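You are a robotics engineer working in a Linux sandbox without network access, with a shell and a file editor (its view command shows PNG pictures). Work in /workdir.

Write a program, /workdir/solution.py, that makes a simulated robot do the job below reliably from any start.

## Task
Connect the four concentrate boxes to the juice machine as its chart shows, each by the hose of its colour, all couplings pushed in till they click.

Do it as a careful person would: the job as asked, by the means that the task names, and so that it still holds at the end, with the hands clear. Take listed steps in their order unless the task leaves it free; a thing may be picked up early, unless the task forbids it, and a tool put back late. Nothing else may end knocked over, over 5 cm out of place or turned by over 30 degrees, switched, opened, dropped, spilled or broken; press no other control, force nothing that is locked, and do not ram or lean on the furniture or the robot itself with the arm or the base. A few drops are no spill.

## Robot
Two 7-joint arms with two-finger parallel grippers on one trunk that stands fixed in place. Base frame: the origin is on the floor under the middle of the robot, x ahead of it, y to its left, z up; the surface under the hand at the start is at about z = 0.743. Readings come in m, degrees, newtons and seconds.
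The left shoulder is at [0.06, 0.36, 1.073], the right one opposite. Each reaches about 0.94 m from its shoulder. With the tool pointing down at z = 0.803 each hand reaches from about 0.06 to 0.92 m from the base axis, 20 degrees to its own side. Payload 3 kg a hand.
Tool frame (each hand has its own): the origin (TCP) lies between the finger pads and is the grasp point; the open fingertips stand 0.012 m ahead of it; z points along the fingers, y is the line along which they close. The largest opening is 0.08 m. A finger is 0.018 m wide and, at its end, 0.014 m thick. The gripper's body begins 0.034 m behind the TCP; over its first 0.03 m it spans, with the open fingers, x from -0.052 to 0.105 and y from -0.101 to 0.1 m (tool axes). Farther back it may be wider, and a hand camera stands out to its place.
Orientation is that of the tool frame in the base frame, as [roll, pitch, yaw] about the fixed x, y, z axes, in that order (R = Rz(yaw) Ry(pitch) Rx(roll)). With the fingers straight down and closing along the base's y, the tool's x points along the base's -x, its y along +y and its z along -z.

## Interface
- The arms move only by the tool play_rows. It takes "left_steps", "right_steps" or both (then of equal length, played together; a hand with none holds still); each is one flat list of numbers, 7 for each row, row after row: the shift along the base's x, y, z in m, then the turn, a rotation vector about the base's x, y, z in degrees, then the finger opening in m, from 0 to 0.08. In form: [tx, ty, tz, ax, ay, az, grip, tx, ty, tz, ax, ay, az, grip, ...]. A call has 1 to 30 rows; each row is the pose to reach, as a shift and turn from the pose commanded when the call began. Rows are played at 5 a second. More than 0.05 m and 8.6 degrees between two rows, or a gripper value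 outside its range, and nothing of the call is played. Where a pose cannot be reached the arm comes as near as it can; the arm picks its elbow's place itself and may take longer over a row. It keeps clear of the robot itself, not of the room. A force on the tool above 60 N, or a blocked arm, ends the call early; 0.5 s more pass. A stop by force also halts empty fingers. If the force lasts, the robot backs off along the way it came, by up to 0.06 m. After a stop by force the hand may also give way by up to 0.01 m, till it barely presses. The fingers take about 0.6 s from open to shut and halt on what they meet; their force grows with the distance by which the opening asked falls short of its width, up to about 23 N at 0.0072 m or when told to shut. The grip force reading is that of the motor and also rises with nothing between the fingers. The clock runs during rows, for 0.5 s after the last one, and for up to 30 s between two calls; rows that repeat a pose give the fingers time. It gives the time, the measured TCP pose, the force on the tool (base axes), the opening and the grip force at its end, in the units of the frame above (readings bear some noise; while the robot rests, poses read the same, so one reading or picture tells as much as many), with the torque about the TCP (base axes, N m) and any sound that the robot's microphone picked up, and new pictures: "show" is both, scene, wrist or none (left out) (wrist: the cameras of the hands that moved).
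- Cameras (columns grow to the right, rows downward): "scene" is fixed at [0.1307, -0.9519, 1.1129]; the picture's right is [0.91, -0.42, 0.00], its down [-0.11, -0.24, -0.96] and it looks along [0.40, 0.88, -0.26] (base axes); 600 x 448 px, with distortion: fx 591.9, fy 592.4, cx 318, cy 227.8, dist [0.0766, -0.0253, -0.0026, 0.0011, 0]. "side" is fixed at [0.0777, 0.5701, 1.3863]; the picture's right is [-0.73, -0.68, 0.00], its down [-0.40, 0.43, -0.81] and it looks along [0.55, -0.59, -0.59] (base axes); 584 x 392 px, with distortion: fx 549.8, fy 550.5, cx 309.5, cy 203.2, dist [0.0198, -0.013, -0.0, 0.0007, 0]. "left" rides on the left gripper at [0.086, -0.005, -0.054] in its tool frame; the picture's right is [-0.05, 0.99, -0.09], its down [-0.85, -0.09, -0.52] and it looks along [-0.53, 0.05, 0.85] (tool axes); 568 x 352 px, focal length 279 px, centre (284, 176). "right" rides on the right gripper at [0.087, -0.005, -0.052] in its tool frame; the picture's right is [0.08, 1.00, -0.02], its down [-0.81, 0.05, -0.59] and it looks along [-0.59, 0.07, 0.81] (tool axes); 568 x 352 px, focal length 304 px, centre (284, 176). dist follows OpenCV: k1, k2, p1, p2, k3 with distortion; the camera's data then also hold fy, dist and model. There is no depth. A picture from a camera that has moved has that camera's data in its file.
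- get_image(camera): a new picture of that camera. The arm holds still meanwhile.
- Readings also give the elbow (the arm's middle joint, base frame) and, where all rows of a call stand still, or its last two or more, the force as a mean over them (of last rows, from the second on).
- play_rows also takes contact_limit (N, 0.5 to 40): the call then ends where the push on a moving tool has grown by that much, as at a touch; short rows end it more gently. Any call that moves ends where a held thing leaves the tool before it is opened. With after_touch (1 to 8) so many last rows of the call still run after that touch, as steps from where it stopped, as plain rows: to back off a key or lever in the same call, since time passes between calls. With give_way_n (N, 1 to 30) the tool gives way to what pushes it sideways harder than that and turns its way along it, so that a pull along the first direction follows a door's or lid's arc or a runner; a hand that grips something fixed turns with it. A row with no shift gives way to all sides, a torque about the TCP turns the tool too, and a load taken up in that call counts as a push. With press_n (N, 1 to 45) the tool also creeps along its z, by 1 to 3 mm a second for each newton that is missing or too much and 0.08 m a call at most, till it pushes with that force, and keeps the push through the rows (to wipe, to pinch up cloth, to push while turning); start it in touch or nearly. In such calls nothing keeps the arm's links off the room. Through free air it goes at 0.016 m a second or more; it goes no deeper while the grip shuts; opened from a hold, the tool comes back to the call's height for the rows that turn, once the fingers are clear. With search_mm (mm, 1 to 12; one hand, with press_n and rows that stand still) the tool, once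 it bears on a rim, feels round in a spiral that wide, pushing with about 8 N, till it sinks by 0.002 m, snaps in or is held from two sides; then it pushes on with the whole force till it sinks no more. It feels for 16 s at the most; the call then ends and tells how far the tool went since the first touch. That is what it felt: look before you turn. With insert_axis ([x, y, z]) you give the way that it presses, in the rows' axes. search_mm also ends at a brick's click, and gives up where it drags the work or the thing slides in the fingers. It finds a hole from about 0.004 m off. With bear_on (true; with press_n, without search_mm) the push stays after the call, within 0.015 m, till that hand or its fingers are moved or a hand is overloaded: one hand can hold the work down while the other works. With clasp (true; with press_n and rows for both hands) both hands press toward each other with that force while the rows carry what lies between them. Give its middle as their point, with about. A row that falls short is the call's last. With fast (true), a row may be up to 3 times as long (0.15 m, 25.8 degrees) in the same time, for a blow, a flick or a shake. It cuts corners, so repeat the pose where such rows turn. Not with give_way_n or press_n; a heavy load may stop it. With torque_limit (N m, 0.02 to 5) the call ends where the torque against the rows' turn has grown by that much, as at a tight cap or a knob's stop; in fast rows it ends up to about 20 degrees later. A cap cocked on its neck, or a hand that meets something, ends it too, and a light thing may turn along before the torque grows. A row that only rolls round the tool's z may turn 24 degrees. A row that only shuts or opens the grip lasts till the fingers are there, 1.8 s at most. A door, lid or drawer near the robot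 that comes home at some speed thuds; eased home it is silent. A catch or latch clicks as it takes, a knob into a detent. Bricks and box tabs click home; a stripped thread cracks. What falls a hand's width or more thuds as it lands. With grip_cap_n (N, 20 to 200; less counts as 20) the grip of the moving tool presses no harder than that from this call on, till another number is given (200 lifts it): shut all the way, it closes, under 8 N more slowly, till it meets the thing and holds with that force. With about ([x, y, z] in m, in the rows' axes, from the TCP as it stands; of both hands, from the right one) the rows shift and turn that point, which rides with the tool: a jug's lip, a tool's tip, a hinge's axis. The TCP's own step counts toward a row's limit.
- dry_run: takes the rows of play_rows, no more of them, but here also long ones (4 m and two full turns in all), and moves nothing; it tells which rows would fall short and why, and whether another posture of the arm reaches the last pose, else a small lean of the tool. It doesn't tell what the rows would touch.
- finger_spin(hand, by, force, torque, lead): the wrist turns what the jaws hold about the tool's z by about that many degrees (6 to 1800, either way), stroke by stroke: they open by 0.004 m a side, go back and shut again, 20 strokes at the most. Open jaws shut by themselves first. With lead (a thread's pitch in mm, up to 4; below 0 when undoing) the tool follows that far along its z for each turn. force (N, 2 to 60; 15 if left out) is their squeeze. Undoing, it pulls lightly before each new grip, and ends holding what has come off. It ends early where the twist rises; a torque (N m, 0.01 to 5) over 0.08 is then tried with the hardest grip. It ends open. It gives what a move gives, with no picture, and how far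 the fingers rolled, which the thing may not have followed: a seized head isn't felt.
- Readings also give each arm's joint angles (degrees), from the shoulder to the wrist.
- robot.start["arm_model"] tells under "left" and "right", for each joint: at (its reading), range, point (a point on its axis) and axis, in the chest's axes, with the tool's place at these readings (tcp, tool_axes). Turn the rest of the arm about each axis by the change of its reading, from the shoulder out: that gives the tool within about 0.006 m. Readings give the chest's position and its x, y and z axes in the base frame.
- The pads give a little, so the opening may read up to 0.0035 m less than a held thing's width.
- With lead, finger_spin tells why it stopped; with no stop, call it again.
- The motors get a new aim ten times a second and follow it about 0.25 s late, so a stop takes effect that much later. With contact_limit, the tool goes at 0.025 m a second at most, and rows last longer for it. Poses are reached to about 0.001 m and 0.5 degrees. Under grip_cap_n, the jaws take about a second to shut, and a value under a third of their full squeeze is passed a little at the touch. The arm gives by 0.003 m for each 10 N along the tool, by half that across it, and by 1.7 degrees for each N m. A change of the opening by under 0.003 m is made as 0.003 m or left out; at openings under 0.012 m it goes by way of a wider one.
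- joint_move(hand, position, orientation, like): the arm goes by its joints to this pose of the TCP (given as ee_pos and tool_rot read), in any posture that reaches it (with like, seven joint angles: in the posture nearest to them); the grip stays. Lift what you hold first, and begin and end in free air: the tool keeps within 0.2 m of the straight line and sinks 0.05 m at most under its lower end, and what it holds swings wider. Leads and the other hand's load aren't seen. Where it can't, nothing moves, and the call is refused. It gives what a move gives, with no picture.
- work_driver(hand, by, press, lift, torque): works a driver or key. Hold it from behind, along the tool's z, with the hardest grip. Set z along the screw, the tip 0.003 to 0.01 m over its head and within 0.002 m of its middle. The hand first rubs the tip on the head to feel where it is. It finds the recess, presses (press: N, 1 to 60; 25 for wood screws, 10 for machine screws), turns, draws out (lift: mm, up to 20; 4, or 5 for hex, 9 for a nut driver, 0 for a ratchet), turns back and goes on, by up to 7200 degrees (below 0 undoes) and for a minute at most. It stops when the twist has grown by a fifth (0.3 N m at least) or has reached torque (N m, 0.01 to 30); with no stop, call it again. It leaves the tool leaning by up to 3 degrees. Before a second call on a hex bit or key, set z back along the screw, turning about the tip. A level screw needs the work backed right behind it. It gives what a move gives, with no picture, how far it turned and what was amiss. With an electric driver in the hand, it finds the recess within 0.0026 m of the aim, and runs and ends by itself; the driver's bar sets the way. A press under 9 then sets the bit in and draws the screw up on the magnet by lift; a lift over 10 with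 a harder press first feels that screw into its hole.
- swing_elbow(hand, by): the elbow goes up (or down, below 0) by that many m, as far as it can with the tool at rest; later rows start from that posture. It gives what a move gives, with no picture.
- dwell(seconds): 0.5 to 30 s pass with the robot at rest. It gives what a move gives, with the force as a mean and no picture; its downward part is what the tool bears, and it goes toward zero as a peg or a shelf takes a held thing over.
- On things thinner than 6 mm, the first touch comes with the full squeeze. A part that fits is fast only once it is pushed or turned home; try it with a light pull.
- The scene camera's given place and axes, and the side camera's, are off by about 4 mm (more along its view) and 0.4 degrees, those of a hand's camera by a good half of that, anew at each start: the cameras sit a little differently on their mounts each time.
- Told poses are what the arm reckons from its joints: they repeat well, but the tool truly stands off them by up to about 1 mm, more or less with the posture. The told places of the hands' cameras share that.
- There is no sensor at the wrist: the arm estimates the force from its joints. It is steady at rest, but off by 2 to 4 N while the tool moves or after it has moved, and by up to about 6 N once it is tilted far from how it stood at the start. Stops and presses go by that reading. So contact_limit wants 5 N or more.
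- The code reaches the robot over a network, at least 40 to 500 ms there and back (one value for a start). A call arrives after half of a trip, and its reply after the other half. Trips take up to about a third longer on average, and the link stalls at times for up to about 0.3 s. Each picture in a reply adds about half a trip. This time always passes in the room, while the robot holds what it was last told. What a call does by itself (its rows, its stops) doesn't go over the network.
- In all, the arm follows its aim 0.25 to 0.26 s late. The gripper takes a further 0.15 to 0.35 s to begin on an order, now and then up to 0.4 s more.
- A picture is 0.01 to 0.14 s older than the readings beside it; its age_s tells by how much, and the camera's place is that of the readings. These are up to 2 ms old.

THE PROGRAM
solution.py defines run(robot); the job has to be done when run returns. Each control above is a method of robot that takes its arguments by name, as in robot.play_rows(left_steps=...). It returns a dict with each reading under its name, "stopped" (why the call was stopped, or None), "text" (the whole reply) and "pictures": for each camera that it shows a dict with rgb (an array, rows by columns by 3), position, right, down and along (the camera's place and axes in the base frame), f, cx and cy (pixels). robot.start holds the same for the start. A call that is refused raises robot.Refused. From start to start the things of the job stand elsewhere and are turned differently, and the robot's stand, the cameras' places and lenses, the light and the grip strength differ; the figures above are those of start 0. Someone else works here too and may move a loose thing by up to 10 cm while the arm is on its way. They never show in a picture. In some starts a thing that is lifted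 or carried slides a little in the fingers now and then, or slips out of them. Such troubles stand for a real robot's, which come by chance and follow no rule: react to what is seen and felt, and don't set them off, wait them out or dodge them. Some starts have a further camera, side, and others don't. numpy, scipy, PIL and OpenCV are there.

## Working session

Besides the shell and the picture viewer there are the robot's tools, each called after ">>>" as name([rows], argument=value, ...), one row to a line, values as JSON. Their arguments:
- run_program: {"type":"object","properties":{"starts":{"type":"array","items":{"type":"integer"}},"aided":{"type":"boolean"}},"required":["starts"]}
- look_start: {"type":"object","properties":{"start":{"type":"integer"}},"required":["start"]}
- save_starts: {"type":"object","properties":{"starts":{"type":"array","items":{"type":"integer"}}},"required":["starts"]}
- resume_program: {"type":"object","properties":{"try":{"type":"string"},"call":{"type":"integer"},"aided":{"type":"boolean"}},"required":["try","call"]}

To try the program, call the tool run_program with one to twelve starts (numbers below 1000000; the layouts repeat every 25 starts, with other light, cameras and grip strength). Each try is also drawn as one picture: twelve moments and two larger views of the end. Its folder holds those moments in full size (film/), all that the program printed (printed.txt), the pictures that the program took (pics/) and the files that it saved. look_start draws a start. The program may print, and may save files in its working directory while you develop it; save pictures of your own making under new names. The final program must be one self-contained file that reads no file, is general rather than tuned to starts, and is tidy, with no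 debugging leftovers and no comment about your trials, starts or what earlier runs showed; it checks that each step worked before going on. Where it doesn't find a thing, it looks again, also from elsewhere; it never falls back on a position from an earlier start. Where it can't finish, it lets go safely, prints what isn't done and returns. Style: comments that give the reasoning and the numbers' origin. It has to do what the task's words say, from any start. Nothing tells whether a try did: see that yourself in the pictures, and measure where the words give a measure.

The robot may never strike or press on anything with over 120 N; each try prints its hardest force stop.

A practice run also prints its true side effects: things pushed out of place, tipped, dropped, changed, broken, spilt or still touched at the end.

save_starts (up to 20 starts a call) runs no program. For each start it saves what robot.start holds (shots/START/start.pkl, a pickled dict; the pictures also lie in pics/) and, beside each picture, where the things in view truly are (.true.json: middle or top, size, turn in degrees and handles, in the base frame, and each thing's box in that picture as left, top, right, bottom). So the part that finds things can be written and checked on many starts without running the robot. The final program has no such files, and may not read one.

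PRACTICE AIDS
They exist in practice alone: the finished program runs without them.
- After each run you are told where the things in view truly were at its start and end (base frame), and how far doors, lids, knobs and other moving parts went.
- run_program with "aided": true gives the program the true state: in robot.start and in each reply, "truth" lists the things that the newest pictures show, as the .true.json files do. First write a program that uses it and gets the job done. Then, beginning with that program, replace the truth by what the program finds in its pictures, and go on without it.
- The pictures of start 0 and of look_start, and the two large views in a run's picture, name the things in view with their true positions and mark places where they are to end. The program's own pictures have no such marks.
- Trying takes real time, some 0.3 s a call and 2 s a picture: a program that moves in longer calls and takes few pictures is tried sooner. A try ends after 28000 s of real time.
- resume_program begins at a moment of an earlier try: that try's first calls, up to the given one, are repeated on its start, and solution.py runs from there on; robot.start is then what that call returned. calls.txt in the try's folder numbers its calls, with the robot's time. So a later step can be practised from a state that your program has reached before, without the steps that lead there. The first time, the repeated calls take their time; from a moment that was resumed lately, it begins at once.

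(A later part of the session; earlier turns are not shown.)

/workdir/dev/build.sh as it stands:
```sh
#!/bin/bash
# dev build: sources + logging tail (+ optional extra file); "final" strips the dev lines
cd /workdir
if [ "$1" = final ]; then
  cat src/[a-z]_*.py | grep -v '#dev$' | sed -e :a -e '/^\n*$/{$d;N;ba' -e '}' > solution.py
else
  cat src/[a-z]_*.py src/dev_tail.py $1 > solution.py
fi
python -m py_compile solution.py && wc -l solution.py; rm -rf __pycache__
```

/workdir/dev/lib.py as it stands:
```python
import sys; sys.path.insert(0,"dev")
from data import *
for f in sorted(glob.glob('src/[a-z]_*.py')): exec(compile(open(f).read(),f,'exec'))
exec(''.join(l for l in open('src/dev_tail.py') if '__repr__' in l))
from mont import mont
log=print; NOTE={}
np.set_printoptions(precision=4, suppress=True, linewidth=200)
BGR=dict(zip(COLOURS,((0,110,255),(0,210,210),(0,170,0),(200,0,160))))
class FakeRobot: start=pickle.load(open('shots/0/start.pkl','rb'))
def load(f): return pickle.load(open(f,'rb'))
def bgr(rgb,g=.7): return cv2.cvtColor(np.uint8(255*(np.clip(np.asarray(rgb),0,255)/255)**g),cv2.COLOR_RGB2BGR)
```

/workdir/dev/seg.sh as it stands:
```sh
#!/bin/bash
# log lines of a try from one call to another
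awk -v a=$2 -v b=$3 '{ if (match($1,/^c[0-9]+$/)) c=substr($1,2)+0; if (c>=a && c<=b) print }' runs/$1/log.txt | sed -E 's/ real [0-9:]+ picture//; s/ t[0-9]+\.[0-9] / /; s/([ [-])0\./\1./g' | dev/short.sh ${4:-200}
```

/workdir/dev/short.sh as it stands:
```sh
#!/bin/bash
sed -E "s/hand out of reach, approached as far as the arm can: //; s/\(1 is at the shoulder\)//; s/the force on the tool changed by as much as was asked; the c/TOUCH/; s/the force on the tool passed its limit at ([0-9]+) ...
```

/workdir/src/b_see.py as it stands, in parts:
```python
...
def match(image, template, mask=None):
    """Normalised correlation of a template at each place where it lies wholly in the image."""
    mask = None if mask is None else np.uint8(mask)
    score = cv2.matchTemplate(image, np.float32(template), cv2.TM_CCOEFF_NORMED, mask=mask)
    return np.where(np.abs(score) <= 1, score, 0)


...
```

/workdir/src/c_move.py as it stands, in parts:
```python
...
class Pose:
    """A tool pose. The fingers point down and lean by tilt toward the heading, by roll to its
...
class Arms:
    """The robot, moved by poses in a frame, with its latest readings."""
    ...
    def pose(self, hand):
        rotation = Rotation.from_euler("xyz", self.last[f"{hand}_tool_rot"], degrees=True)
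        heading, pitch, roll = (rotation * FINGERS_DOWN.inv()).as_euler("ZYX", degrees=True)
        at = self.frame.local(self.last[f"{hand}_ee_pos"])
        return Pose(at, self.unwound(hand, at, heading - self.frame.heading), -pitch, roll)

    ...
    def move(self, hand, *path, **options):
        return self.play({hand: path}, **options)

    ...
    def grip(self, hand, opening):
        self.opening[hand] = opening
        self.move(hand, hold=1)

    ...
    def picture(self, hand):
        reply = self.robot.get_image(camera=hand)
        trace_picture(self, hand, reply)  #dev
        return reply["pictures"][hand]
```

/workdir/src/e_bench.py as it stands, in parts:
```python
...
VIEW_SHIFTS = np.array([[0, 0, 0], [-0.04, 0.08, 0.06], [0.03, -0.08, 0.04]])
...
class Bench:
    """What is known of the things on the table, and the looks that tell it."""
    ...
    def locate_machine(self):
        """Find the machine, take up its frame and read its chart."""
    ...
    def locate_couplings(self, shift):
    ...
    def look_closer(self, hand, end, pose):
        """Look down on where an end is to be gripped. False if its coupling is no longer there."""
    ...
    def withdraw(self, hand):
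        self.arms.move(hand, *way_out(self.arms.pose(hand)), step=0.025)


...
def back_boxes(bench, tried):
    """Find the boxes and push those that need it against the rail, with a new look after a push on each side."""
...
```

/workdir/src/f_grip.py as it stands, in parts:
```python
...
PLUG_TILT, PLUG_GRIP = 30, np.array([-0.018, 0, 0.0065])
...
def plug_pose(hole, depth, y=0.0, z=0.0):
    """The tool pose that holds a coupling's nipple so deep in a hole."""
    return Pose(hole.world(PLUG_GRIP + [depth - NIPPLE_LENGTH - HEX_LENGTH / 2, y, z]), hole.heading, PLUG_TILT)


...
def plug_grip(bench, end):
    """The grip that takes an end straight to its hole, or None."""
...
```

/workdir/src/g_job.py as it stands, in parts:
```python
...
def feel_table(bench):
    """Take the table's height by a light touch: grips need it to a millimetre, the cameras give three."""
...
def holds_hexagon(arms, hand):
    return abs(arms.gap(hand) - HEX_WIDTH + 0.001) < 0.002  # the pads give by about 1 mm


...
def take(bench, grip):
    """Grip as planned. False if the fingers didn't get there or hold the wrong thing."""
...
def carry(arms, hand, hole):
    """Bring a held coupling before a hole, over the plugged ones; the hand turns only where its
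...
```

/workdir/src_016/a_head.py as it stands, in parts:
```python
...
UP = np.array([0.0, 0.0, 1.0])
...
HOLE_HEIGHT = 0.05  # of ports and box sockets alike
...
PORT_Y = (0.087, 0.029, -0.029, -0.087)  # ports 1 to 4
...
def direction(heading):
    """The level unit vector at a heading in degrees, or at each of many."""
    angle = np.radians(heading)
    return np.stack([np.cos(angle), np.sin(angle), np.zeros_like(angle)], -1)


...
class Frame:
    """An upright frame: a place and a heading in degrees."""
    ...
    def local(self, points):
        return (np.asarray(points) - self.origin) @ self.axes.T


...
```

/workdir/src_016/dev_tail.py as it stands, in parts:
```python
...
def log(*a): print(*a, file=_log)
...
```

```bash
cd /workdir && cat > dev/plugs.py <<'E'
# y,z (mm) of the tool against its aim at the last press of each plug, and the socket fits
import sys,glob,re
for d in sorted(glob.glob('runs/%s*'%sys.argv[1])):
    out=[];s=''
    for l in open(d+'/log.txt'):
        if l.startswith('NEXT'): s=''
        if l.startswith('GRIP'): h=l[5].upper()
        if l.startswith('socket'): v=[float(x) for x in re.findall(r'-?\d\.\d+',l)]; s='[%.1f %.0f,%.0f]'%(v[0],v[1]*1e3,v[2]*1e3)
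        if l.startswith('  depth'): v=[1000*float(x) for x in l[9:].split(']')[0].split()]
        if 'CLICK' in l: e=l.split()[1]; out.append('%s%s %.0f,%.0f%s'%(e[0]+e.split('/')[1][0],h,v[1],v[2],s))
    print(d[-3:],' | '.join(out))
E
python dev/plugs.py 019; for s in 224 200 204; do grep -E "^(machine|table)" runs/019_start$s/log.txt; done; dev/seg.sh 019_start204 138 146 150
```

```text
200 pbR -7,1[0.9 0,4] | pmR 1,2 | omL 1,0 | gmL 2,0 | gbR 2,1[0.9 4,-2] | ybR 5,1[0.9 2,-3] | ymR 1,2 | obL 3,0[0.9 0,-2]
204 ybR -3,2[0.9 -4,-6] | ymR 2,1 | obL -5,3[1.0 0,-1] | pbR -0,0[0.9 4,-7] | gmR 1,2 | gbL 3,3[1.0 0,0] | omL 3,0 | pmL 1,-1
206 
208 obL 1,1[1.0 0,-0] | omL 3,-0 | pbR -0,-0[0.9 4,-1] | pmL 0,-0 | ymR 2,-0 | gmR 2,-0 | gbR 1,0[1.0 4,4]
213 omR -0,-1 | pbR -5,1[0.9 0,0] | pmR 2,2 | ymR -0,4 | ybR -6,3[0.9 0,0] | gbR 10,1[1.0 0,3] | gmR 0,4
216 pmR 1,1 | pbR -2,1[0.9 1,-1] | obL -4,1[0.9 0,-2] | omR 2,2 | gmR 1,1 | gbL 11,-0[0.9 0,-0] | ybR -0,-0[0.9 2,-2] | ymR 1,-1
219 omL 2,-0 | pbR 5,-0[0.9 -1,1] | ymL 2,-0 | pmR 3,-0
224 pmR 2,1 | pbR 6,0[0.9 -0,0] | omL 1,3 | ymL 0,3 | ybR -6,5[0.9 -2,-2] | gbR 3,4[1.0 -3,6] | gmL 1,9 | obL -1,1[1.0 0,2]
301 obL 3,-1[0.9 0,-4] | omR 1,0 | ymL -0,-0 | gbL 3,0[0.9 -1,-0] | gmL -0,1 | ybR 2,-0[0.9 0,-2]
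305 obL -0,1[1.0 0,-0] | omL 2,1 | ybR 13,0[0.9 0,-2] | ymR 2,0 | pmR 4,-1 | pbR 2,0[0.9 -1,-0] | gbR -2,0[0.9 1,0] | gmR 1,1
310 pmL -3,10 | pbR -1,1[0.9 -8,1] | ybR 8,9[0.9 -6,-2] | gmR -2,9 | gbL 3,-2[1.0 7,0] | ymR -2,3 | omL -2,4 | obL -16,1[1.0 0,0]
315 ybR 3,4[0.9 0,-2] | ymR 3,-1 | pmR 0,0
machine Frame(origin=array([ 0.7061, -0.0681,  0.733 ]), heading=np.float64(2.0))
table True 1.0408340855860843e-17 0.733
machine Frame(origin=array([ 0.7226, -0.0851,  0.7465]), heading=np.float64(5.0))
table True -0.003599999999999926 0.7429
machine Frame(origin=array([0.6678, 0.1104, 0.7395]), heading=np.float64(6.0))
table True 0.0015000000000000673 0.741
 c138 p033_left
 c139 l [-.0472 .4086 .056 ] -1 30 0 F [-.2,-1.0,.6] g .017 J -31 119 16 -111 {cl7} TOUCH 
 c140 l [-.0413 .4091 .0573] -2 29 -0 F [-1.2,-2.2,.0] g .017 J -29 112 15 -106 {pr18,se6} SANK; the comm ['went: [.0054,.0011,.001]']
 depth [.0136 .001 .0008] False
 c141 l [-.039 .4047 .0586] -2 27 -0 F [-1.8,-1.0,-.8] g .017 J -28 107 14 -101 {pr18,se6} SANK; the comm ['went: [.0026,-.0041,.0011]']
 depth [ .016 -.0033 .0021] False
 c142 l [-.0389 .4047 .0586] -2 26 -0 F [-30.4,-5.2,.2] g .017 J -28 105 14 -99 {pr30,gw2} 
 depth [ .0161 -.0033 .0021] False
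 c143 l [-.034 .4045 .0586] -2 25 0 F [-40.4,-6.7,-.3] g .017 J -28 99 13 -93 {pr42,gw2} 
 depth [ .0211 -.0034 .0021] False
 c144 p034_left
NOTE regrip
 c145 l [-.034 .4043 .0585] -2 25 0 F [-9.8,2.7,-3.5] g .017 J -28 100 13 -94 MISS .010 
 c146 l [-.034 .4043 .0585] -2 25 0 F [-.7,-2.1,.2] g .026 J -28 101 13 -94 
```

```bash
cd /workdir && grep -E "^(machine|table)" runs/019_start310/log.txt; dev/seg.sh 019_start310 208 236 140 | grep -v "^ depth\|p0" | sed -n '1,12p;19,24p'; python - <<'E'
import sys; sys.path.insert(0,'dev')
from lib import *
import re
L=[l for l in open('runs/019_start310/log.txt') if re.match(r'  c(214|220|226|232|250) ',l)]
for l in L:
    P=load('runs/019_start310/'+l.split()[-1]+'.pkl'); m=Frame(*P['note']['machine'])
    print(l.split()[0],[(m.local(t['centre']),t['yaw'],t['tilt'],t['foot_top_z']) for t in P['truth'] if t['name']=='purple coupling' and t['centre'][2]>.77])
E
```

```text
machine Frame(origin=array([0.6962, 0.0505, 0.7345]), heading=np.float64(3.0))
table True 0.0004000000000000774 0.7349
 c208 l [-.1543 .1858 .0407] 75 30 0 F [1.8,-.9,1.4] g .0346 J -40 -12 27 118 {cl11} 
 c209 l [-.1545 .1867 .0158] 75 30 0 F [.7,-.3,-.7] g .0346 J -44 6 25 105 {cl7} 
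 c210 l [-.1547 .1868 .0157] 75 30 -0 F [-.3,-.5,1.6] g .0171 J -44 6 24 106 
 c211 l [-.0787 .0867 .0754] 0 22 -0 F [1.9,-1.1,.1] g .0171 J -23 10 1 24 {cl11} 
 c212 l [-.0685 .0875 .067 ] 0 30 0 F [1.3,-.4,-.2] g .0171 J -27 12 -8 26 {cl11} 
 c213 l [-.0644 .0869 .0561] -0 30 -0 F [.7,-.9,-1.2] g .0171 J -25 11 -9 26 {cl11} 
 c215 l [-.0513 .0862 .0563] -0 30 -0 F [1.3,-1.8,-.2] g .0171 J -24 11 -8 25 {cl7} TOUCH 
 c216 l [-.0474 .0833 .0622] 0 30 3 F [-8.4,14.9,.1] g .0171 J -30 12 -3 27 {pr18,se6} ['went: [.0021,-.0026,.0061]']
 c217 l [-.0473 .0907 .0602] -4 30 -3 F [-6.6,-3.9,.2] g .0171 J -14 5 -11 19 {pr18,se6} ['went: [-.0004,.0073,-.002]']
 c218 l [-.0746 .094 .0616] -4 30 -3 F [2.1,-2.3,-.6] g .0171 J -15 7 -14 20 MISS .004 
 c219 l [-.0636 .0869 .0601] 0 30 0 F [2.9,.2,-1.8] g .0171 J -25 14 -8 23 {cl11} 
 c221 l [-.0487 .086 .0605] 0 30 0 F [1.4,-.1,-.2] g .0171 J -25 14 -7 23 {cl7} TOUCH 
 c229 l [-.0457 .0866 .0602] -2 30 1 F [1.1,-2.9,-1.2] g .0171 J -24 13 -6 21 {pr18,se6} SANK; the comm ['went: [.0005,.0004,-.0004]']
 c230 l [-.0757 .086 .0606] -2 29 1 F [1.2,.7,.6] g .0171 J -25 15 -9 22 
 c231 l [-.0635 .0832 .0562] 0 30 -0 F [.9,-1.9,-.6] g .0171 J -24 15 -8 23 {cl11} 
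 c233 l [-.0524 .0821 .0559] 0 30 -0 F [.9,-1.2,-.1] g .0171 J -24 15 -7 22 {cl7} TOUCH 
 c234 l [-.045 .0859 .0597] -0 29 0 F [2.1,-1.1,-1.0] g .0171 J -24 14 -6 22 {pr18,se6} SANK; the comm ['went: [.0072,.004,.0035]']
 c235 l [-.0421 .0836 .058 ] 3 29 -1 F [-5.9,6.8,-12.2] g .0171 J -24 16 -4 23 {pr18,se6} ['went: [.0028,-.0019,-.0018]']
c214 [(array([-0.0447,  0.087 ,  0.0501]), -22.0, 90, [0.775, 0.794])]
c220 [(array([-0.0447,  0.087 ,  0.0521]), -172.0, 85, [0.775, 0.799])]
c226 [(array([-0.0455,  0.092 ,  0.0491]), -172.0, 84, [0.772, 0.796])]
c232 [(array([-0.044 ,  0.0829,  0.0481]), -170.0, 85, [0.772, 0.795])]
c250 [(array([-0.0178,  0.0855,  0.0501]), -90.0, 89, [0.774, 0.796])]
```

```bash
cd /workdir && cat > dev/exp.py <<'E'
def run(robot):
    b = Bench(Arms(robot)); a = b.arms
    b.locate_machine(); back_boxes(b, []); b.locate_couplings(VIEW_SHIFTS[0]); feel_table(b)
    for attempt in range(4):
        b.locate_couplings(VIEW_SHIFTS[0])
        cands = [(e, plug_grip(b, e)) for e in b.loose]; cands = [(e, g) for e, g in cands if g]
        end, g = min(cands, key=lambda c: (c[0].goal != 'machine', -c[1].pose.at[0]))
        if b.look_closer(g.hand, end, g.pose):
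            g = plug_grip(b, end) or g
            if take(b, g): break
            a.grip(g.hand, .04); b.withdraw(g.hand)
    h = g.hand; hole = Frame(np.array([0, PORT_Y[1 if h == 'left' else 2], HOLE_HEIGHT])); inward = direction(0)
    carry(a, h, hole)
    ax = list(inward @ a.frame.axes)
    def D(): return np.round(1000 * (a.pose(h).at - plug_pose(hole, 0).at), 1)
    def wig(force, amp=3):
        at = a.pose(h).at
        rows = [Pose(at, hole.heading + amp * np.sin(t), PLUG_TILT + amp * np.cos(t)) for t in np.linspace(0, 2 * np.pi, 13)] + [Pose(at, hole.heading, PLUG_TILT)]
        a.move(h, *rows, press_n=force, give_way_n=2, insert_axis=ax, about=list((0.04 * inward - 0.0065 * UP) @ a.frame.axes))
    def trial(tag, y, z):
        a.move(h, plug_pose(hole, -0.012, y / 1000, z / 1000), step=0.006); a.move(h, plug_pose(hole, -0.011, y / 1000, z / 1000)); c = a.clicks; o = []
        a.move(h, plug_pose(hole, 0.025, y / 1000, z / 1000), step=0.003, contact_limit=7); o.append(D()[0])
        if tag == 'B': a.move(h, hold=11, press_n=18, search_mm=6, insert_axis=ax); o.append((D()[0], bool(a.last['stopped'])))
        if tag == 'A': wig(15); o.append(D()[0])
        if tag == 'C': wig(15, 0); o.append(D()[0])
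        if a.clicks == c and D()[0] - x0[0] > -9: wig(32, 0 if tag == 'C' else 3); o.append(D()[0])
        if a.clicks == c and D()[0] - x0[0] > -9: wig(42); o.append(D()[0])
        ok = a.clicks > c; d = D(); p = a.pose(h)
        log('X', tag, y, z, ' '.join(map(str, o)).replace('np.float64', ''), 'OK' if ok else 'no', d[1:], '%.0f %.0f' % (p.heading, p.tilt))
        a.move(h, Pose(p.at - 0.045 * inward, p.heading, p.tilt, p.roll), step=0.005)
        return ok, d
    x0 = [0]
    for y, z in ((0, 0), (0, 0), (3, 0), (-3, 0)):
        ok, d = trial('B', y, z)
        if ok: break
    a.picture(h)
    hole = Frame(hole.origin + [0, d[1] / 1000, 0]); x0[0] = 12
    for y, z in ((0, 0), (2, 0), (0, -2), (-2, 0), (0, 2), (3.5, 0), (-3.5, 0), (0, 3.5), (0, -3.5), (5, 0)):
        for tag in 'ABC':
            if not holds_hexagon(a, h): return
            ok, d = trial(tag, y, z)
            if not ok and not trial('B', 0, 0)[0]: trial('B', 0, 4)
E
dev/build.sh dev/exp.py
```

```text
1320 solution.py
```

>>> run_program(starts=[310,224,200,204], aided=true)

```text
start 310: the program crashed; ended at 170 s after 63 calls; force stops 1, the hardest at 60 N; side effects: ju apple b is still touched; picture: runs/020_start310/film.png
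truly, at the start (base frame, m): orange hose middle [0.609, 0.102, 0.74]; orange coupling middle [0.633, 0.384, 0.744], turned -18.0 degrees; orange coupling middle [0.619, -0.185, 0.744], turned -8.0 degrees; green hose middle [0.459, -0.04, 0.741]; green coupling middle [0.423, 0.242, 0.744], turned 168.0 degrees; green coupling middle [0.512, -0.318, 0.744], turned -170.0 degrees; purple hose middle [0.558, 0.09, 0.74]; purple coupling middle [0.526, 0.363, 0.744], turned -171.0 degrees; purple coupling middle [0.534, -0.193, 0.744], turned 179.0 degrees; yellow hose middle [0.454, 0.053, 0.742]; yellow coupling middle [0.467, 0.337, 0.744], turned 148.0 degrees; yellow coupling middle [0.453, -0.229, 0.745], turned -61.0 degrees; apple concentrate box middle [0.724, 0.262, 0.83], turned -88.0 degrees; pineapple concentrate box middle [0.705, -0.342, 0.83], turned -72.0 degrees; grape concentrate box middle [0.765, -0.178, 0.83], turned -71.0 degrees; orange concentrate box middle [0.738, 0.445, 0.83], turned -98.0 degrees
truly, at the end (base frame, m): orange hose middle [0.609, 0.102, 0.74]; orange coupling middle [0.633, 0.384, 0.744], turned -18.0 degrees; orange coupling middle [0.619, -0.185, 0.744], turned -8.0 degrees; green hose middle [0.473, 0.042, 0.751]; green coupling middle [0.422, 0.259, 0.744], turned -16.0 degrees; green coupling middle [0.682, 0.019, 0.785], turned -71.0 degrees; purple hose middle [0.558, 0.09, 0.74]; purple coupling middle [0.526, 0.363, 0.744], turned -171.0 degrees; purple coupling middle [0.534, -0.193, 0.744], turned 179.0 degrees; yellow hose middle [0.421, 0.071, 0.745]; yellow coupling middle [0.457, 0.35, 0.744], turned -14.0 degrees; yellow coupling middle [0.403, -0.205, 0.744], turned 163.0 degrees; grape concentrate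 box middle [0.765, -0.162, 0.83], turned -84.0 degrees; apple concentrate box middle [0.737, 0.266, 0.83], turned -87.0 degrees; pineapple concentrate box middle [0.795, -0.31, 0.83], turned -85.0 degrees; orange concentrate box middle [0.738, 0.445, 0.83], turned -98.0 degrees
Traceback (most recent call last):
  File "solution.py", line 1312, in run
    ok, d = trial('B', y, z)
            ~~~~~^^^^^^^^^^^
  File "solution.py", line 1304, in trial
    if a.clicks == c and D()[0] - x0[0] > -9: wig(32, 0 if tag == 'C' else 3); o.append(D()[0])
                                              ~~~^^^^^^^^^^^^^^^^^^^^^^^^^^^^
  File "solution.py", line 1297, in wig
    a.move(h, *rows, press_n=force, give_way_n=2, insert_axis=ax, about=list((0.04 * inward - 0.0065 * UP) @ a.frame.axes))
    ~~~~~~^^^^^^^^^^^^^^^^^^^^^^^^^^^^^^^^^^^^^^^^^^^^^^^^^^^^^^^^^^^^^^^^^^^^^^^^^^^^^^^^^^^^^^^^^^^^^^^^^^^^^^^^^^^^^^^^^
  File "solution.py", line 494, in move
    return self.play({hand: path}, **options)
           ~~~~~~~~~^^^^^^^^^^^^^^^^^^^^^^^^^
  File "solution.py", line 487, in play
    trace_call(self, paths, options, first + 20 >= count)  #dev
    ~~~~~~~~~~^^^^^^^^^^^^^^^^^^^^^^^^^^^^^^^^^^^^^^^^^^^
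  File "solution.py", line 1258, in trace_call
    options = {k: round(v) for k, v in options.items() if k != 'insert_axis'}
                  ~~~~~^^^
TypeError: type list doesn't define __round__ method

start 224: the program crashed; ended at 220 s after 74 calls; force stops 0; side effects: ju grape a is still touched; picture: runs/020_start224/film.png
truly, at the start (base frame, m): orange hose middle [0.601, -0.027, 0.738]; orange coupling middle [0.601, 0.259, 0.741], turned 170.0 degrees; orange coupling middle [0.581, -0.313, 0.742], turned -97.0 degrees; green hose middle [0.431, -0.19, 0.737]; green coupling middle [0.376, 0.091, 0.741], turned 87.0 degrees; green coupling middle [0.463, -0.475, 0.741], turned 116.0 degrees; purple hose middle [0.554, -0.107, 0.737]; purple coupling middle [0.553, 0.173, 0.741], turned -16.0 degrees; purple coupling middle [0.64, -0.375, 0.741], turned 158.0 degrees; yellow hose middle [0.501, 0.033, 0.737]; yellow coupling middle [0.511, 0.319, 0.741], turned -14.0 degrees; yellow coupling middle [0.513, -0.253, 0.741], turned 175.0 degrees; grape concentrate box middle [0.749, -0.337, 0.827], turned -98.0 degrees; apple concentrate box middle [0.727, 0.14, 0.827], turned -61.0 degrees; orange concentrate box middle [0.733, 0.342, 0.827], turned -133.0 degrees; pineapple concentrate box middle [0.761, -0.516, 0.827], turned -130.0 degrees
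truly, at the end (base frame, m): orange hose middle [0.601, -0.027, 0.737]; orange coupling middle [0.601, 0.259, 0.741], turned 178.0 degrees; orange coupling middle [0.581, -0.313, 0.742], turned -96.0 degrees; green hose middle [0.431, -0.19, 0.737]; green coupling middle [0.376, 0.091, 0.741], turned 87.0 degrees; green coupling middle [0.463, -0.475, 0.741], turned 116.0 degrees; purple hose middle [0.559, -0.169, 0.75]; purple coupling middle [0.696, -0.095, 0.782], turned -91.0 degrees; purple coupling middle [0.643, -0.376, 0.741], turned -162.0 degrees; yellow hose middle [0.499, 0.033, 0.737]; yellow coupling middle [0.51, 0.319, 0.741], turned 168.0 degrees; yellow coupling middle [0.513, -0.254, 0.741], turned 98.0 degrees; grape concentrate box middle [0.792, -0.337, 0.827], turned -88.0 degrees; apple concentrate box middle [0.77, 0.157, 0.827], turned -78.0 degrees; orange concentrate box middle [0.771, 0.285, 0.827], turned -87.0 degrees; pineapple concentrate box middle [0.804, -0.482, 0.827], turned -91.0 degrees
Traceback (most recent call last):
  File "solution.py", line 1312, in run
    ok, d = trial('B', y, z)
            ~~~~~^^^^^^^^^^^
  File "solution.py", line 1304, in trial
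    if a.clicks == c and D()[0] - x0[0] > -9: wig(32, 0 if tag == 'C' else 3); o.append(D()[0])
                                              ~~~^^^^^^^^^^^^^^^^^^^^^^^^^^^^
  File "solution.py", line 1297, in wig
    a.move(h, *rows, press_n=force, give_way_n=2, insert_axis=ax, about=list((0.04 * inward - 0.0065 * UP) @ a.frame.axes))
    ~~~~~~^^^^^^^^^^^^^^^^^^^^^^^^^^^^^^^^^^^^^^^^^^^^^^^^^^^^^^^^^^^^^^^^^^^^^^^^^^^^^^^^^^^^^^^^^^^^^^^^^^^^^^^^^^^^^^^^^
  File "solution.py", line 494, in move
    return self.play({hand: path}, **options)
           ~~~~~~~~~^^^^^^^^^^^^^^^^^^^^^^^^^
  File "solution.py", line 487, in play
    trace_call(self, paths, options, first + 20 >= count)  #dev
    ~~~~~~~~~~^^^^^^^^^^^^^^^^^^^^^^^^^^^^^^^^^^^^^^^^^^^
  File "solution.py", line 1258, in trace_call
    options = {k: round(v) for k, v in options.items() if k != 'insert_axis'}
                  ~~~~~^^^
TypeError: type list doesn't define __round__ method

start 200: the program crashed; ended at 242 s after 73 calls; force stops 1, the hardest at 60 N; side effects: ju pineapple a is still touched; picture: runs/020_start200/film.png
truly, at the start (base frame, m): orange hose middle [0.599, -0.037, 0.75]; orange coupling middle [0.561, 0.245, 0.752], turned -8.0 degrees; orange coupling middle [0.662, -0.317, 0.752], turned 170.0 degrees; green hose middle [0.582, -0.024, 0.75]; green coupling middle [0.525, 0.256, 0.752], turned 172.0 degrees; green coupling middle [0.678, -0.291, 0.753], turned -65.0 degrees; purple hose middle [0.573, -0.128, 0.747]; purple coupling middle [0.568, 0.156, 0.752], turned 161.0 degrees; purple coupling middle [0.596, -0.409, 0.752], turned -170.0 degrees; yellow hose middle [0.495, -0.229, 0.747]; yellow coupling middle [0.527, 0.049, 0.752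], turned -176.0 degrees; yellow coupling middle [0.539, -0.489, 0.752], turned -143.0 degrees; apple concentrate box middle [0.732, 0.131, 0.838], turned -83.0 degrees; grape concentrate box middle [0.778, -0.325, 0.838], turned -93.0 degrees; orange concentrate box middle [0.746, 0.329, 0.838], turned -46.0 degrees; pineapple concentrate box middle [0.806, -0.492, 0.838], turned -111.0 degrees
truly, at the end (base frame, m): orange hose middle [0.599, -0.037, 0.75]; orange coupling middle [0.561, 0.245, 0.752], turned -8.0 degrees; orange coupling middle [0.662, -0.317, 0.752], turned -174.0 degrees; green hose middle [0.582, -0.024, 0.75]; green coupling middle [0.525, 0.256, 0.752], turned -174.0 degrees; green coupling middle [0.678, -0.291, 0.753], turned -65.0 degrees; purple hose middle [0.573, -0.128, 0.747]; purple coupling middle [0.568, 0.156, 0.752], turned 161.0 degrees; purple coupling middle [0.596, -0.409, 0.752], turned -170.0 degrees; yellow hose middle [0.523, -0.265, 0.757]; yellow coupling middle [0.716, -0.115, 0.793], turned 112.0 degrees; yellow coupling middle [0.541, -0.495, 0.752], turned -137.0 degrees; grape concentrate box middle [0.825, -0.332, 0.838], turned -88.0 degrees; apple concentrate box middle [0.759, 0.134, 0.838], turned -86.0 degrees; pineapple concentrate box middle [0.84, -0.486, 0.838], turned -85.0 degrees; orange concentrate box middle [0.772, 0.276, 0.838], turned -84.0 degrees
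Traceback (most recent call last):
  File "solution.py", line 1312, in run
    ok, d = trial('B', y, z)
            ~~~~~^^^^^^^^^^^
  File "solution.py", line 1304, in trial
    if a.clicks == c and D()[0] - x0[0] > -9: wig(32, 0 if tag == 'C' else 3); o.append(D()[0])
                                              ~~~^^^^^^^^^^^^^^^^^^^^^^^^^^^^
  File "solution.py", line 1297, in wig
    a.move(h, *rows, press_n=force, give_way_n=2, insert_axis=ax, about=list((0.04 * inward - 0.0065 * UP) @ a.frame.axes))
    ~~~~~~^^^^^^^^^^^^^^^^^^^^^^^^^^^^^^^^^^^^^^^^^^^^^^^^^^^^^^^^^^^^^^^^^^^^^^^^^^^^^^^^^^^^^^^^^^^^^^^^^^^^^^^^^^^^^^^^^
  File "solution.py", line 494, in move
    return self.play({hand: path}, **options)
           ~~~~~~~~~^^^^^^^^^^^^^^^^^^^^^^^^^
  File "solution.py", line 487, in play
    trace_call(self, paths, options, first + 20 >= count)  #dev
    ~~~~~~~~~~^^^^^^^^^^^^^^^^^^^^^^^^^^^^^^^^^^^^^^^^^^^
  File "solution.py", line 1258, in trace_call
    options = {k: round(v) for k, v in options.items() if k != 'insert_axis'}
                  ~~~~~^^^
TypeError: type list doesn't define __round__ method

start 204: the program crashed; ended at 198 s after 66 calls; force stops 0; side effects: ju apple b is still touched; picture: runs/020_start204/film.png
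truly, at the start (base frame, m): orange hose middle [0.544, 0.113, 0.746]; orange coupling middle [0.493, 0.394, 0.75], turned -175.0 degrees; orange coupling middle [0.558, -0.173, 0.75], turned 109.0 degrees; green hose middle [0.384, 0.028, 0.746]; green coupling middle [0.403, 0.309, 0.75], turned 139.0 degrees; green coupling middle [0.449, -0.237, 0.75], turned -155.0 degrees; purple hose middle [0.505, 0.016, 0.746]; purple coupling middle [0.481, 0.298, 0.75], turned 164.0 degrees; purple coupling middle [0.561, -0.258, 0.75], turned -157.0 degrees; yellow hose middle [0.587, 0.056, 0.746]; yellow coupling middle [0.549, 0.338, 0.75], turned -171.0 degrees; yellow coupling middle [0.668, -0.212, 0.75], turned -143.0 degrees; grape concentrate box middle [0.727, -0.109, 0.836], turned -104.0 degrees; orange concentrate box middle [0.641, 0.521, 0.836], turned -71.0 degrees; apple concentrate box middle [0.705, 0.347, 0.836], turned -72.0 degrees; pineapple concentrate box middle [0.749, -0.283, 0.836], turned -118.0 degrees
truly, at the end (base frame, m): orange hose middle [0.544, 0.113, 0.746]; orange coupling middle [0.493, 0.394, 0.75], turned -175.0 degrees; orange coupling middle [0.558, -0.173, 0.75], turned 109.0 degrees; green hose middle [0.436, 0.141, 0.756]; green coupling middle [0.392, 0.363, 0.75], turned -28.0 degrees; green coupling middle [0.658, 0.082, 0.791], turned 6.0 degrees; purple hose middle [0.505, 0.016, 0.746]; purple coupling middle [0.481, 0.298, 0.75], turned 164.0 degrees; purple coupling middle [0.561, -0.258, 0.75], turned -157.0 degrees; yellow hose middle [0.587, 0.056, 0.746]; yellow coupling middle [0.549, 0.338, 0.75], turned -173.0 degrees; yellow coupling middle [0.668, -0.212, 0.75], turned -151.0 degrees; grape concentrate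 box middle [0.774, -0.123, 0.836], turned -84.0 degrees; apple concentrate box middle [0.705, 0.347, 0.836], turned -72.0 degrees; pineapple concentrate box middle [0.787, -0.249, 0.836], turned -85.0 degrees; orange concentrate box middle [0.701, 0.523, 0.836], turned -86.0 degrees
Traceback (most recent call last):
  File "solution.py", line 1312, in run
    ok, d = trial('B', y, z)
            ~~~~~^^^^^^^^^^^
  File "solution.py", line 1304, in trial
    if a.clicks == c and D()[0] - x0[0] > -9: wig(32, 0 if tag == 'C' else 3); o.append(D()[0])
                                              ~~~^^^^^^^^^^^^^^^^^^^^^^^^^^^^
  File "solution.py", line 1297, in wig
    a.move(h, *rows, press_n=force, give_way_n=2, insert_axis=ax, about=list((0.04 * inward - 0.0065 * UP) @ a.frame.axes))
    ~~~~~~^^^^^^^^^^^^^^^^^^^^^^^^^^^^^^^^^^^^^^^^^^^^^^^^^^^^^^^^^^^^^^^^^^^^^^^^^^^^^^^^^^^^^^^^^^^^^^^^^^^^^^^^^^^^^^^^^
  File "solution.py", line 494, in move
    return self.play({hand: path}, **options)
           ~~~~~~~~~^^^^^^^^^^^^^^^^^^^^^^^^^
  File "solution.py", line 487, in play
    trace_call(self, paths, options, first + 20 >= count)  #dev
    ~~~~~~~~~~^^^^^^^^^^^^^^^^^^^^^^^^^^^^^^^^^^^^^^^^^^^
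  File "solution.py", line 1258, in trace_call
    options = {k: round(v) for k, v in options.items() if k != 'insert_axis'}
                  ~~~~~^^^
TypeError: type list doesn't define __round__ method
```

```bash
cd /workdir && sed -i "s/options = {k: round(v) for k, v in options.items() if k != 'insert_axis'}/options = {k: round(v) for k, v in options.items() if k not in ('insert_axis', 'about')}/" src/dev_tail.py && cat > dev/mock.py <<'E'
# smoke test of solution.py: a robot that obeys exactly and shows the nearest stored picture
import sys,os,glob,pickle,runpy,numpy as np
from scipy.spatial.transform import Rotation as R
d='/workdir/runs/'+(sys.argv[1] if len(sys.argv)>1 else '019_start305'); N=int(sys.argv[2]) if len(sys.argv)>2 else 150
P=[(f.split('_')[-1][:-4],pickle.load(open(f,'rb'))['pic']) for f in sorted(glob.glob(d+'/p*.pkl'))]
class Done(BaseException): pass
class Robot:
    class Refused(Exception): pass
    def __init__(s): s.start=pickle.load(open('/workdir/shots/0/start.pkl','rb')); s.s=dict(s.start); s.i=0; s.n=0; s.rng=np.random.default_rng(0)
    def play_rows(s,**k):
        s.n+=1
        if s.n>N: raise Done
        s.s=dict(s.s,stopped=None,text='')
        for h in('left','right'):
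            if h+'_steps' in k:
                A=np.reshape(k[h+'_steps'],(-1,7)); r=A[-1]; assert len(A)<=30 and np.isfinite(A).all() and (0<=A[:,6]).all() and (A[:,6]<=.08).all()
                B=np.vstack([np.zeros(7),A]); assert np.linalg.norm(np.diff(B[:,:3],axis=0),axis=1).max()<=.05; Q=R.from_rotvec(B[:,3:6],degrees=True); assert np.degrees((Q[1:]*Q[:-1].inv()).magnitude()).max()<8.6
                s.s[h+'_ee_pos']=list(s.s[h+'_ee_pos']+r[:3]); s.s[h+'_tool_rot']=list((R.from_rotvec(r[3:6],degrees=True)*R.from_euler('xyz',s.s[h+'_tool_rot'],degrees=True)).as_euler('xyz',degrees=True)); s.s[h+'_finger_gap']=max(r[6],.017)
        import json; json.dumps(k)
        if 'press_n' in k and s.rng.random()<.25: s.s['text']='heard: snap'
        return s.s
    def joint_move(s,**k): return s.s
    def swing_elbow(s,**k): return s.s
    def get_image(s,camera):
        at=R.from_euler('xyz',s.s[camera+'_tool_rot'],degrees=True); pos=at.apply([.086,-.005,-.053])+s.s[camera+'_ee_pos']; al=at.apply([-.55,0,.83])
        s.i=j=min((j for j in range(len(P)) if P[j][0]==camera),key=lambda j:np.linalg.norm(P[j][1]['position']-pos)+.3*np.linalg.norm(P[j][1]['along']-al)+.002*abs(j-s.i-2))
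        return dict(s.s,pictures={camera:P[j][1]})
os.makedirs('/tmp/mock',exist_ok=True); os.chdir('/tmp/mock')
try: runpy.run_path('/workdir/solution.py')['run'](Robot()); print('returned')
except Done: print('ok, cut off')
E
dev/build.sh dev/exp.py && time python dev/mock.py && grep ^X /tmp/mock/log.txt | head -3
```

```text
1320 solution.py
ok, cut off
X B 0 0 25.0 ((25.0), False) 25.0 25.0 OK [ 0. -0.] 0 30
X A 0 0 25.0 25.0 OK [ 0. -0.] 0 30
X B 0 0 25.0 ((25.0), False) 25.0 25.0 no [ 0. -0.] -0 30
real	0m21.296s
user	0m21.330s
sys	0m0.148s
```

>>> run_program(starts=[310,224,200], aided=true)

```text
start 310: the program ran to its end; ended at 247 s after 90 calls; force stops 3, the hardest at 223 N; side effects: ju apple hose is still touched; picture: runs/021_start310/film.png
truly, at the start (base frame, m): orange hose middle [0.609, 0.102, 0.74]; orange coupling middle [0.633, 0.384, 0.744], turned -18.0 degrees; orange coupling middle [0.619, -0.185, 0.744], turned -8.0 degrees; green hose middle [0.459, -0.04, 0.741]; green coupling middle [0.423, 0.242, 0.744], turned 168.0 degrees; green coupling middle [0.512, -0.318, 0.744], turned -170.0 degrees; purple hose middle [0.558, 0.09, 0.74]; purple coupling middle [0.526, 0.363, 0.744], turned -171.0 degrees; purple coupling middle [0.534, -0.193, 0.744], turned 179.0 degrees; yellow hose middle [0.454, 0.053, 0.742]; yellow coupling middle [0.467, 0.337, 0.744], turned 148.0 degrees; yellow coupling middle [0.453, -0.229, 0.745], turned -61.0 degrees; apple concentrate box middle [0.724, 0.262, 0.83], turned -88.0 degrees; pineapple concentrate box middle [0.705, -0.342, 0.83], turned -72.0 degrees; grape concentrate box middle [0.765, -0.178, 0.83], turned -71.0 degrees; orange concentrate box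 middle [0.738, 0.445, 0.83], turned -98.0 degrees
truly, at the end (base frame, m): orange hose middle [0.609, 0.102, 0.74]; orange coupling middle [0.633, 0.384, 0.744], turned -18.0 degrees; orange coupling middle [0.619, -0.185, 0.744], turned -8.0 degrees; green hose middle [0.472, 0.04, 0.751]; green coupling middle [0.422, 0.259, 0.744], turned -17.0 degrees; green coupling middle [0.68, 0.018, 0.785], turned -51.0 degrees; purple hose middle [0.558, 0.09, 0.74]; purple coupling middle [0.526, 0.363, 0.744], turned -171.0 degrees; purple coupling middle [0.534, -0.193, 0.744], turned 179.0 degrees; yellow hose middle [0.424, 0.072, 0.746]; yellow coupling middle [0.458, 0.351, 0.744], turned -15.0 degrees; yellow coupling middle [0.411, -0.204, 0.744], turned 162.0 degrees; grape concentrate box middle [0.772, -0.172, 0.83], turned -76.0 degrees; apple concentrate box middle [0.736, 0.265, 0.83], turned -86.0 degrees; pineapple concentrate box middle [0.795, -0.31, 0.83], turned -85.0 degrees; orange concentrate box middle [0.738, 0.445, 0.83], turned -98.0 degrees

start 224: the program ran to its end; ended at 244 s after 83 calls; force stops 0; side effects: ju grape hose is still touched; picture: runs/021_start224/film.png
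truly, at the start (base frame, m): orange hose middle [0.601, -0.027, 0.738]; orange coupling middle [0.601, 0.259, 0.741], turned 170.0 degrees; orange coupling middle [0.581, -0.313, 0.742], turned -97.0 degrees; green hose middle [0.431, -0.19, 0.737]; green coupling middle [0.376, 0.091, 0.741], turned 87.0 degrees; green coupling middle [0.463, -0.475, 0.741], turned 116.0 degrees; purple hose middle [0.554, -0.107, 0.737]; purple coupling middle [0.553, 0.173, 0.741], turned -16.0 degrees; purple coupling middle [0.64, -0.375, 0.741], turned 158.0 degrees; yellow hose middle [0.501, 0.033, 0.737]; yellow coupling middle [0.511, 0.319, 0.741], turned -14.0 degrees; yellow coupling middle [0.513, -0.253, 0.741], turned 175.0 degrees; grape concentrate box middle [0.749, -0.337, 0.827], turned -98.0 degrees; apple concentrate box middle [0.727, 0.14, 0.827], turned -61.0 degrees; orange concentrate box middle [0.733, 0.342, 0.827], turned -133.0 degrees; pineapple concentrate box middle [0.761, -0.516, 0.827], turned -130.0 degrees
truly, at the end (base frame, m): orange hose middle [0.601, -0.027, 0.737]; orange coupling middle [0.601, 0.258, 0.741], turned 178.0 degrees; orange coupling middle [0.581, -0.313, 0.742], turned -96.0 degrees; green hose middle [0.431, -0.19, 0.737]; green coupling middle [0.376, 0.091, 0.741], turned 87.0 degrees; green coupling middle [0.463, -0.475, 0.741], turned 116.0 degrees; purple hose middle [0.555, -0.171, 0.751]; purple coupling middle [0.692, -0.096, 0.783], turned 121.0 degrees; purple coupling middle [0.643, -0.376, 0.741], turned -163.0 degrees; yellow hose middle [0.499, 0.033, 0.737]; yellow coupling middle [0.51, 0.319, 0.741], turned 167.0 degrees; yellow coupling middle [0.513, -0.254, 0.741], turned 99.0 degrees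; grape concentrate box middle [0.793, -0.343, 0.827], turned -87.0 degrees; apple concentrate box middle [0.772, 0.16, 0.827], turned -81.0 degrees; orange concentrate box middle [0.771, 0.285, 0.827], turned -87.0 degrees; pineapple concentrate box middle [0.805, -0.479, 0.827], turned -90.0 degrees

start 200: the program ran to its end; ended at 1475 s after 436 calls; force stops 5, the hardest at 60 N; side effects: ju pineapple a is still touched; ju pineapple hose is still touched; picture: runs/021_start200/film.png
truly, at the start (base frame, m): orange hose middle [0.599, -0.037, 0.75]; orange coupling middle [0.561, 0.245, 0.752], turned -8.0 degrees; orange coupling middle [0.662, -0.317, 0.752], turned 170.0 degrees; green hose middle [0.582, -0.024, 0.75]; green coupling middle [0.525, 0.256, 0.752], turned 172.0 degrees; green coupling middle [0.678, -0.291, 0.753], turned -65.0 degrees; purple hose middle [0.573, -0.128, 0.747]; purple coupling middle [0.568, 0.156, 0.752], turned 161.0 degrees; purple coupling middle [0.596, -0.409, 0.752], turned -170.0 degrees; yellow hose middle [0.495, -0.229, 0.747]; yellow coupling middle [0.527, 0.049, 0.752], turned -176.0 degrees; yellow coupling middle [0.539, -0.489, 0.752], turned -143.0 degrees; apple concentrate box middle [0.732, 0.131, 0.838], turned -83.0 degrees; grape concentrate box middle [0.778, -0.325, 0.838], turned -93.0 degrees; orange concentrate box middle [0.746, 0.329, 0.838], turned -46.0 degrees; pineapple concentrate box middle [0.806, -0.492, 0.838], turned -111.0 degrees
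truly, at the end (base frame, m): orange hose middle [0.599, -0.037, 0.75]; orange coupling middle [0.561, 0.245, 0.752], turned -8.0 degrees; orange coupling middle [0.662, -0.317, 0.752], turned -174.0 degrees; green hose middle [0.582, -0.024, 0.75]; green coupling middle [0.525, 0.256, 0.752], turned -174.0 degrees; green coupling middle [0.678, -0.291, 0.753], turned -65.0 degrees; purple hose middle [0.573, -0.128, 0.747]; purple coupling middle [0.568, 0.156, 0.752], turned 161.0 degrees; purple coupling middle [0.596, -0.409, 0.752], turned -170.0 degrees; yellow hose middle [0.531, -0.27, 0.772]; yellow coupling middle [0.689, -0.129, 0.785], turned -173.0 degrees; yellow coupling middle [0.523, -0.511, 0.752], turned -157.0 degrees; grape concentrate box middle [0.825, -0.332, 0.838], turned -88.0 degrees; apple concentrate box middle [0.76, 0.134, 0.838], turned -86.0 degrees; pineapple concentrate box middle [0.841, -0.492, 0.838], turned -85.0 degrees; orange concentrate box middle [0.772, 0.276, 0.838], turned -84.0 degrees
```

```bash
cd /workdir; grep -n "passed its limit" runs/021*/log.txt | cut -c1-60,150-260; dev/seg.sh 021_start310 58 90 150; dev/seg.sh 021_start224 71 83 150
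```

```text
runs/021_start200/log.txt:427:  c342 t1109.2 r [-0.0109 -0.0_mm': 6} the force on the tool passed its limit at 60 N (the readings ['the right tool went since the first tou
runs/021_start200/log.txt:435:  c349 t1142.8 r [-0.0107 -0.0mm': 6} the force on the tool passed its limit at 60 N (the readings ['the right tool went since the first touc
runs/021_start200/log.txt:475:  c384 t1271.4 r [-0.0106 -0.0m': 6} the force on the tool passed its limit at 60 N (the readings ['the right tool went since the first touch
runs/021_start200/log.txt:499:  c405 t1356.9 r [-0.0108 -0.0_mm': 6} the force on the tool passed its limit at 60 N (the readings ['the right tool went since the first tou
runs/021_start200/log.txt:531:  c433 t1464.2 r [-0.0108 -0.0_mm': 6} the force on the tool passed its limit at 60 N (the readings ['the right tool went since the first tou
runs/021_start310/log.txt:29:  c19 t48.2 r [-0.0395 -0.1843 force on the tool passed its limit at 124 N (the reading 
runs/021_start310/log.txt:44:  c29 t74.5 r [-0.0359 -0.2159 rce on the tool passed its limit at 223 N (the reading 
runs/021_start310/log.txt:120:  c78 t220.8 r [-0.0347 -0.031d its limit at 68 N (the readings 
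 c58 l [-.18 .2108 .2495] 0 -0 -0 F [-1.6,.7,-.4] g .0 J -13 -2 46 18 
 c58 r [-.3269 -.5848 .4653] -0 -0 0 F [.6,2.4,-.5] g .0798 J -34 -20 85 -12 
 c59 l [-.1796 .2096 .0235] 0 0 0 F [.6,.5,-1.2] g .0 J -6 13 12 7 {cl11} 
 c60 l [-.1804 .2092 .0128] -0 0 0 F [.4,.4,-.8] g .0 J -5 13 11 6 {cl6} TOUCH 
 c61 l [-.181 .2095 .2499] -0 -0 -0 F [.5,.6,.2] g .0 J -13 -2 46 18 
table True .0008000000000000333 .7353
 c62 l [-.2806 .2748 .4368] 0 -7 0 F [-2.6,.2,-1.2] g .0802 J -12 -5 86 17 
 c62 r [-.2818 -.2664 .4372] -0 -7 -0 F [-.4,1.5,-.7] g .0798 J -8 -1 84 18 
 c63 p017_left
 c64 p018_right
couplings orange ['0.92 -.086 -.232 -90','0.89 -.048 .336 60']
couplings yellow ['0.90 -.218 .298 90','0.84 -.254 -.268 -90']
couplings green ['0.89 -.202 -.362 -75','0.75 -.266 .204 105','0.60 -.250 .070 -90']
couplings purple ['0.88 -.172 -.236 -90','0.81 -.154 .320 105']
 c65 r [-.2142 -.3145 .2502] -75 0 0 F [-1.8,-.1,-.2] g .0798 J -4 -1 45 84 
 c65 l [-.27 .5144 .4642] -0 -0 0 F [-1.0,-.7,-1.1] g .0802 J -33 -20 85 -6 
 c66 p019_right
closer green/machine ['0.88 -.207 -.359 -75']
 c67 r [-.2196 -.313 .2498] -75 -0 0 F [-1.1,1.0,-1.2] g .0338 J -3 0 46 84 
 c67 l [-.27 .5144 .4654] -0 -0 0 F [.0,.2,-1.2] g .0802 J -33 -20 85 -6 
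 c68 r [-.2114 -.3411 .0404] -75 30 -0 F [-.5,-1.0,-.9] g .0338 J -46 -25 15 118 {cl11} 
 c69 r [-.2117 -.3422 .0157] -75 30 -0 F [-2.3,.5,1.2] g .0338 J -46 -6 10 106 {cl7} 
 c70 r [-.2118 -.3421 .0157] -75 30 -0 F [-2.5,.5,1.4] g .0171 J -46 -6 10 106 
 c71 r [-.1299 -.0818 .0999] -14 0 0 F [-2.0,-.5,-.6] g .0171 J -13 11 35 36 {cl11} 
 c72 r [-.0691 -.0287 .0664] 0 30 -0 F [-.7,4.3,-1.7] g .0171 J -28 0 2 43 {cl11} 
 c73 r [-.061 -.0293 .0569] -0 30 0 F [-1.6,.8,.1] g .0171 J -26 0 2 43 
 c74 r [-.06 -.029 .0569] 0 30 -0 F [-1.8,.4,-.7] g .0171 J -27 0 3 43 
 c75 r [-.0446 -.0296 .056 ] 0 30 -0 F [-.2,-.1,-.5] g .0171 J -26 0 3 42 {cl7} TOUCH 
 c76 r [-.0411 -.0302 .0592] 1 27 -1 F [-2.5,-.4,-1.7] g .0171 J -23 -1 8 39 {pr18,se6} SANK; the comm ['went: [.0036,-.0005,.0035]']
 c77 r [-.0341 -.0315 .0573] 2 28 -1 F [-25.9,.6,-3.0] g .0171 J -22 -2 6 40 MISS .007 {pr32,gw2} ['heard: snap']
X B 0 0 4.4 ((7.9),True) 14.9 OK [-2.5 .8] 2 28
 c78 r [-.0347 -.0319 .058 ] 1 30 1 F [4.3,4.8,-5.4] g .0171 J -24 -2 3 41 OVER68 
 c79 p020_right
 c80 r [-.0618 -.0321 .0573] 0 30 -0 F [-.8,-.6,-.1] g .0171 J -27 -1 2 43 ['heard: pop']
 c81 r [-.0594 -.0318 .0562] 0 30 -0 F [-.8,-.3,-.2] g .0171 J -27 -1 2 43 
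 c82 r [-.0499 -.0318 .0559] 0 30 0 F [-1.7,-1.3,.6] g .0171 J -26 -1 2 43 {cl7} TOUCH 
 c83 r [-.0498 -.0302 .0567] 0 29 1 F [-14.3,-.6,-2.8] g .0171 J -24 -2 3 43 {pr15,gw2} 
X A 0 0 -.9 -.8 no [1.3 .2] 0 29
 c84 r [-.0887 -.0325 .0584] -0 30 1 F [.8,-.9,-.5] g .0171 J -28 -2 0 46 MISS .007 
 c85 r [-.0609 -.0313 .0567] -0 30 0 F [.0,.0,.2] g .0171 J -26 -2 2 44 
 c86 r [-.0598 -.0317 .0566] 0 30 -0 F [.2,-.5,.4] g .0171 J -27 -2 2 44 
 c87 r [-.0498 -.0313 .056 ] 0 30 -0 F [-.4,-1.6,-1.0] g .0171 J -26 -2 4 43 {cl7} TOUCH 
 c88 r [-.0399 -.0312 .0581] 0 30 -0 F [1.6,-.5,-1.6] g .0171 J -25 -2 4 43 {pr18,se6} SANK; the comm ['went: [.0097,.0005,.0021]']
 c89 r [-.0334 -.0308 .0574] 1 29 -1 F [-29.7,-.9,-7.8] g .0171 J -24 -3 6 43 MISS .007 {pr32,gw2} ['heard: snap']
X B 0 0 -.8 ((9.1),True) 15.6 OK [.7 .9] 1 29
 c90 r [-.0574 -.0342 .0645] 0 31 -0 F [27.7,6.5,-4.0] g .0053 J -28 -3 1 46 MISS .022 
 c71 r [-.1545 .1969 .2497] 72 0 -0 F [-2.2,1.1,-.4] g .0342 J 39 -24 63 -15 
 c71 l [-.2847 .6269 .4672] 0 -0 0 F [-1.0,-.7,-1.2] g .08 J -9 -4 81 -22 
 c72 r [-.1452 .2245 .0405] 72 30 -0 F [.0,.9,1.6] g .0342 J 30 -39 6 -9 {cl11} 
 c73 r [-.1457 .225 .0152] 72 30 0 F [-1.4,.7,1.1] g .0342 J 29 -39 4 -10 {cl7} 
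 c74 r [-.1457 .2249 .0152] 72 30 0 F [-1.6,.7,1.2] g .0171 J 29 -39 4 -10 
 c75 r [-.099 -.0295 .0923] -0 8 0 F [-.5,-1.3,-1.3] g .0171 J 15 -23 25 41 {cl11} 
 c76 r [-.0692 -.0285 .0667] -0 30 0 F [-.6,1.7,-1.7] g .0171 J -24 -58 -3 83 {cl11} 
 c77 r [-.0611 -.03 .0568] -0 30 0 F [-.6,1.5,.7] g .0171 J -23 -57 -3 82 
 c78 r [-.0593 -.0288 .057 ] 0 30 -0 F [.7,1.0,-.1] g .0171 J -21 -56 -2 81 
 c79 r [-.0431 -.0289 .0563] -0 30 0 F [1.1,2.4,.6] g .0171 J -18 -55 -1 78 {cl7} TOUCH 
 c80 r [-.0346 -.0294 .0567] 0 29 0 F [-2.2,1.8,-.3] g .0171 J -13 -52 1 73 {pr18,se6} SANK; the comm ['went: [.0063,-.0004,.0004]']
 c81 r [-.0286 -.0295 .0569] 1 29 -1 F [-33.6,.9,-3.9] g .0171 J -10 -53 3 72 MISS .006 {pr32,gw2} ['heard: snap']
X B 0 0 5.9 ((14.4),True) 20.4 OK [-.5 .4] 1 29
 c82 r [-.054 -.0324 .063 ] 0 30 0 F [20.3,6.4,-2.7] g .0049 J -19 -57 -1 80 MISS .021 
 c83 p020_right
```

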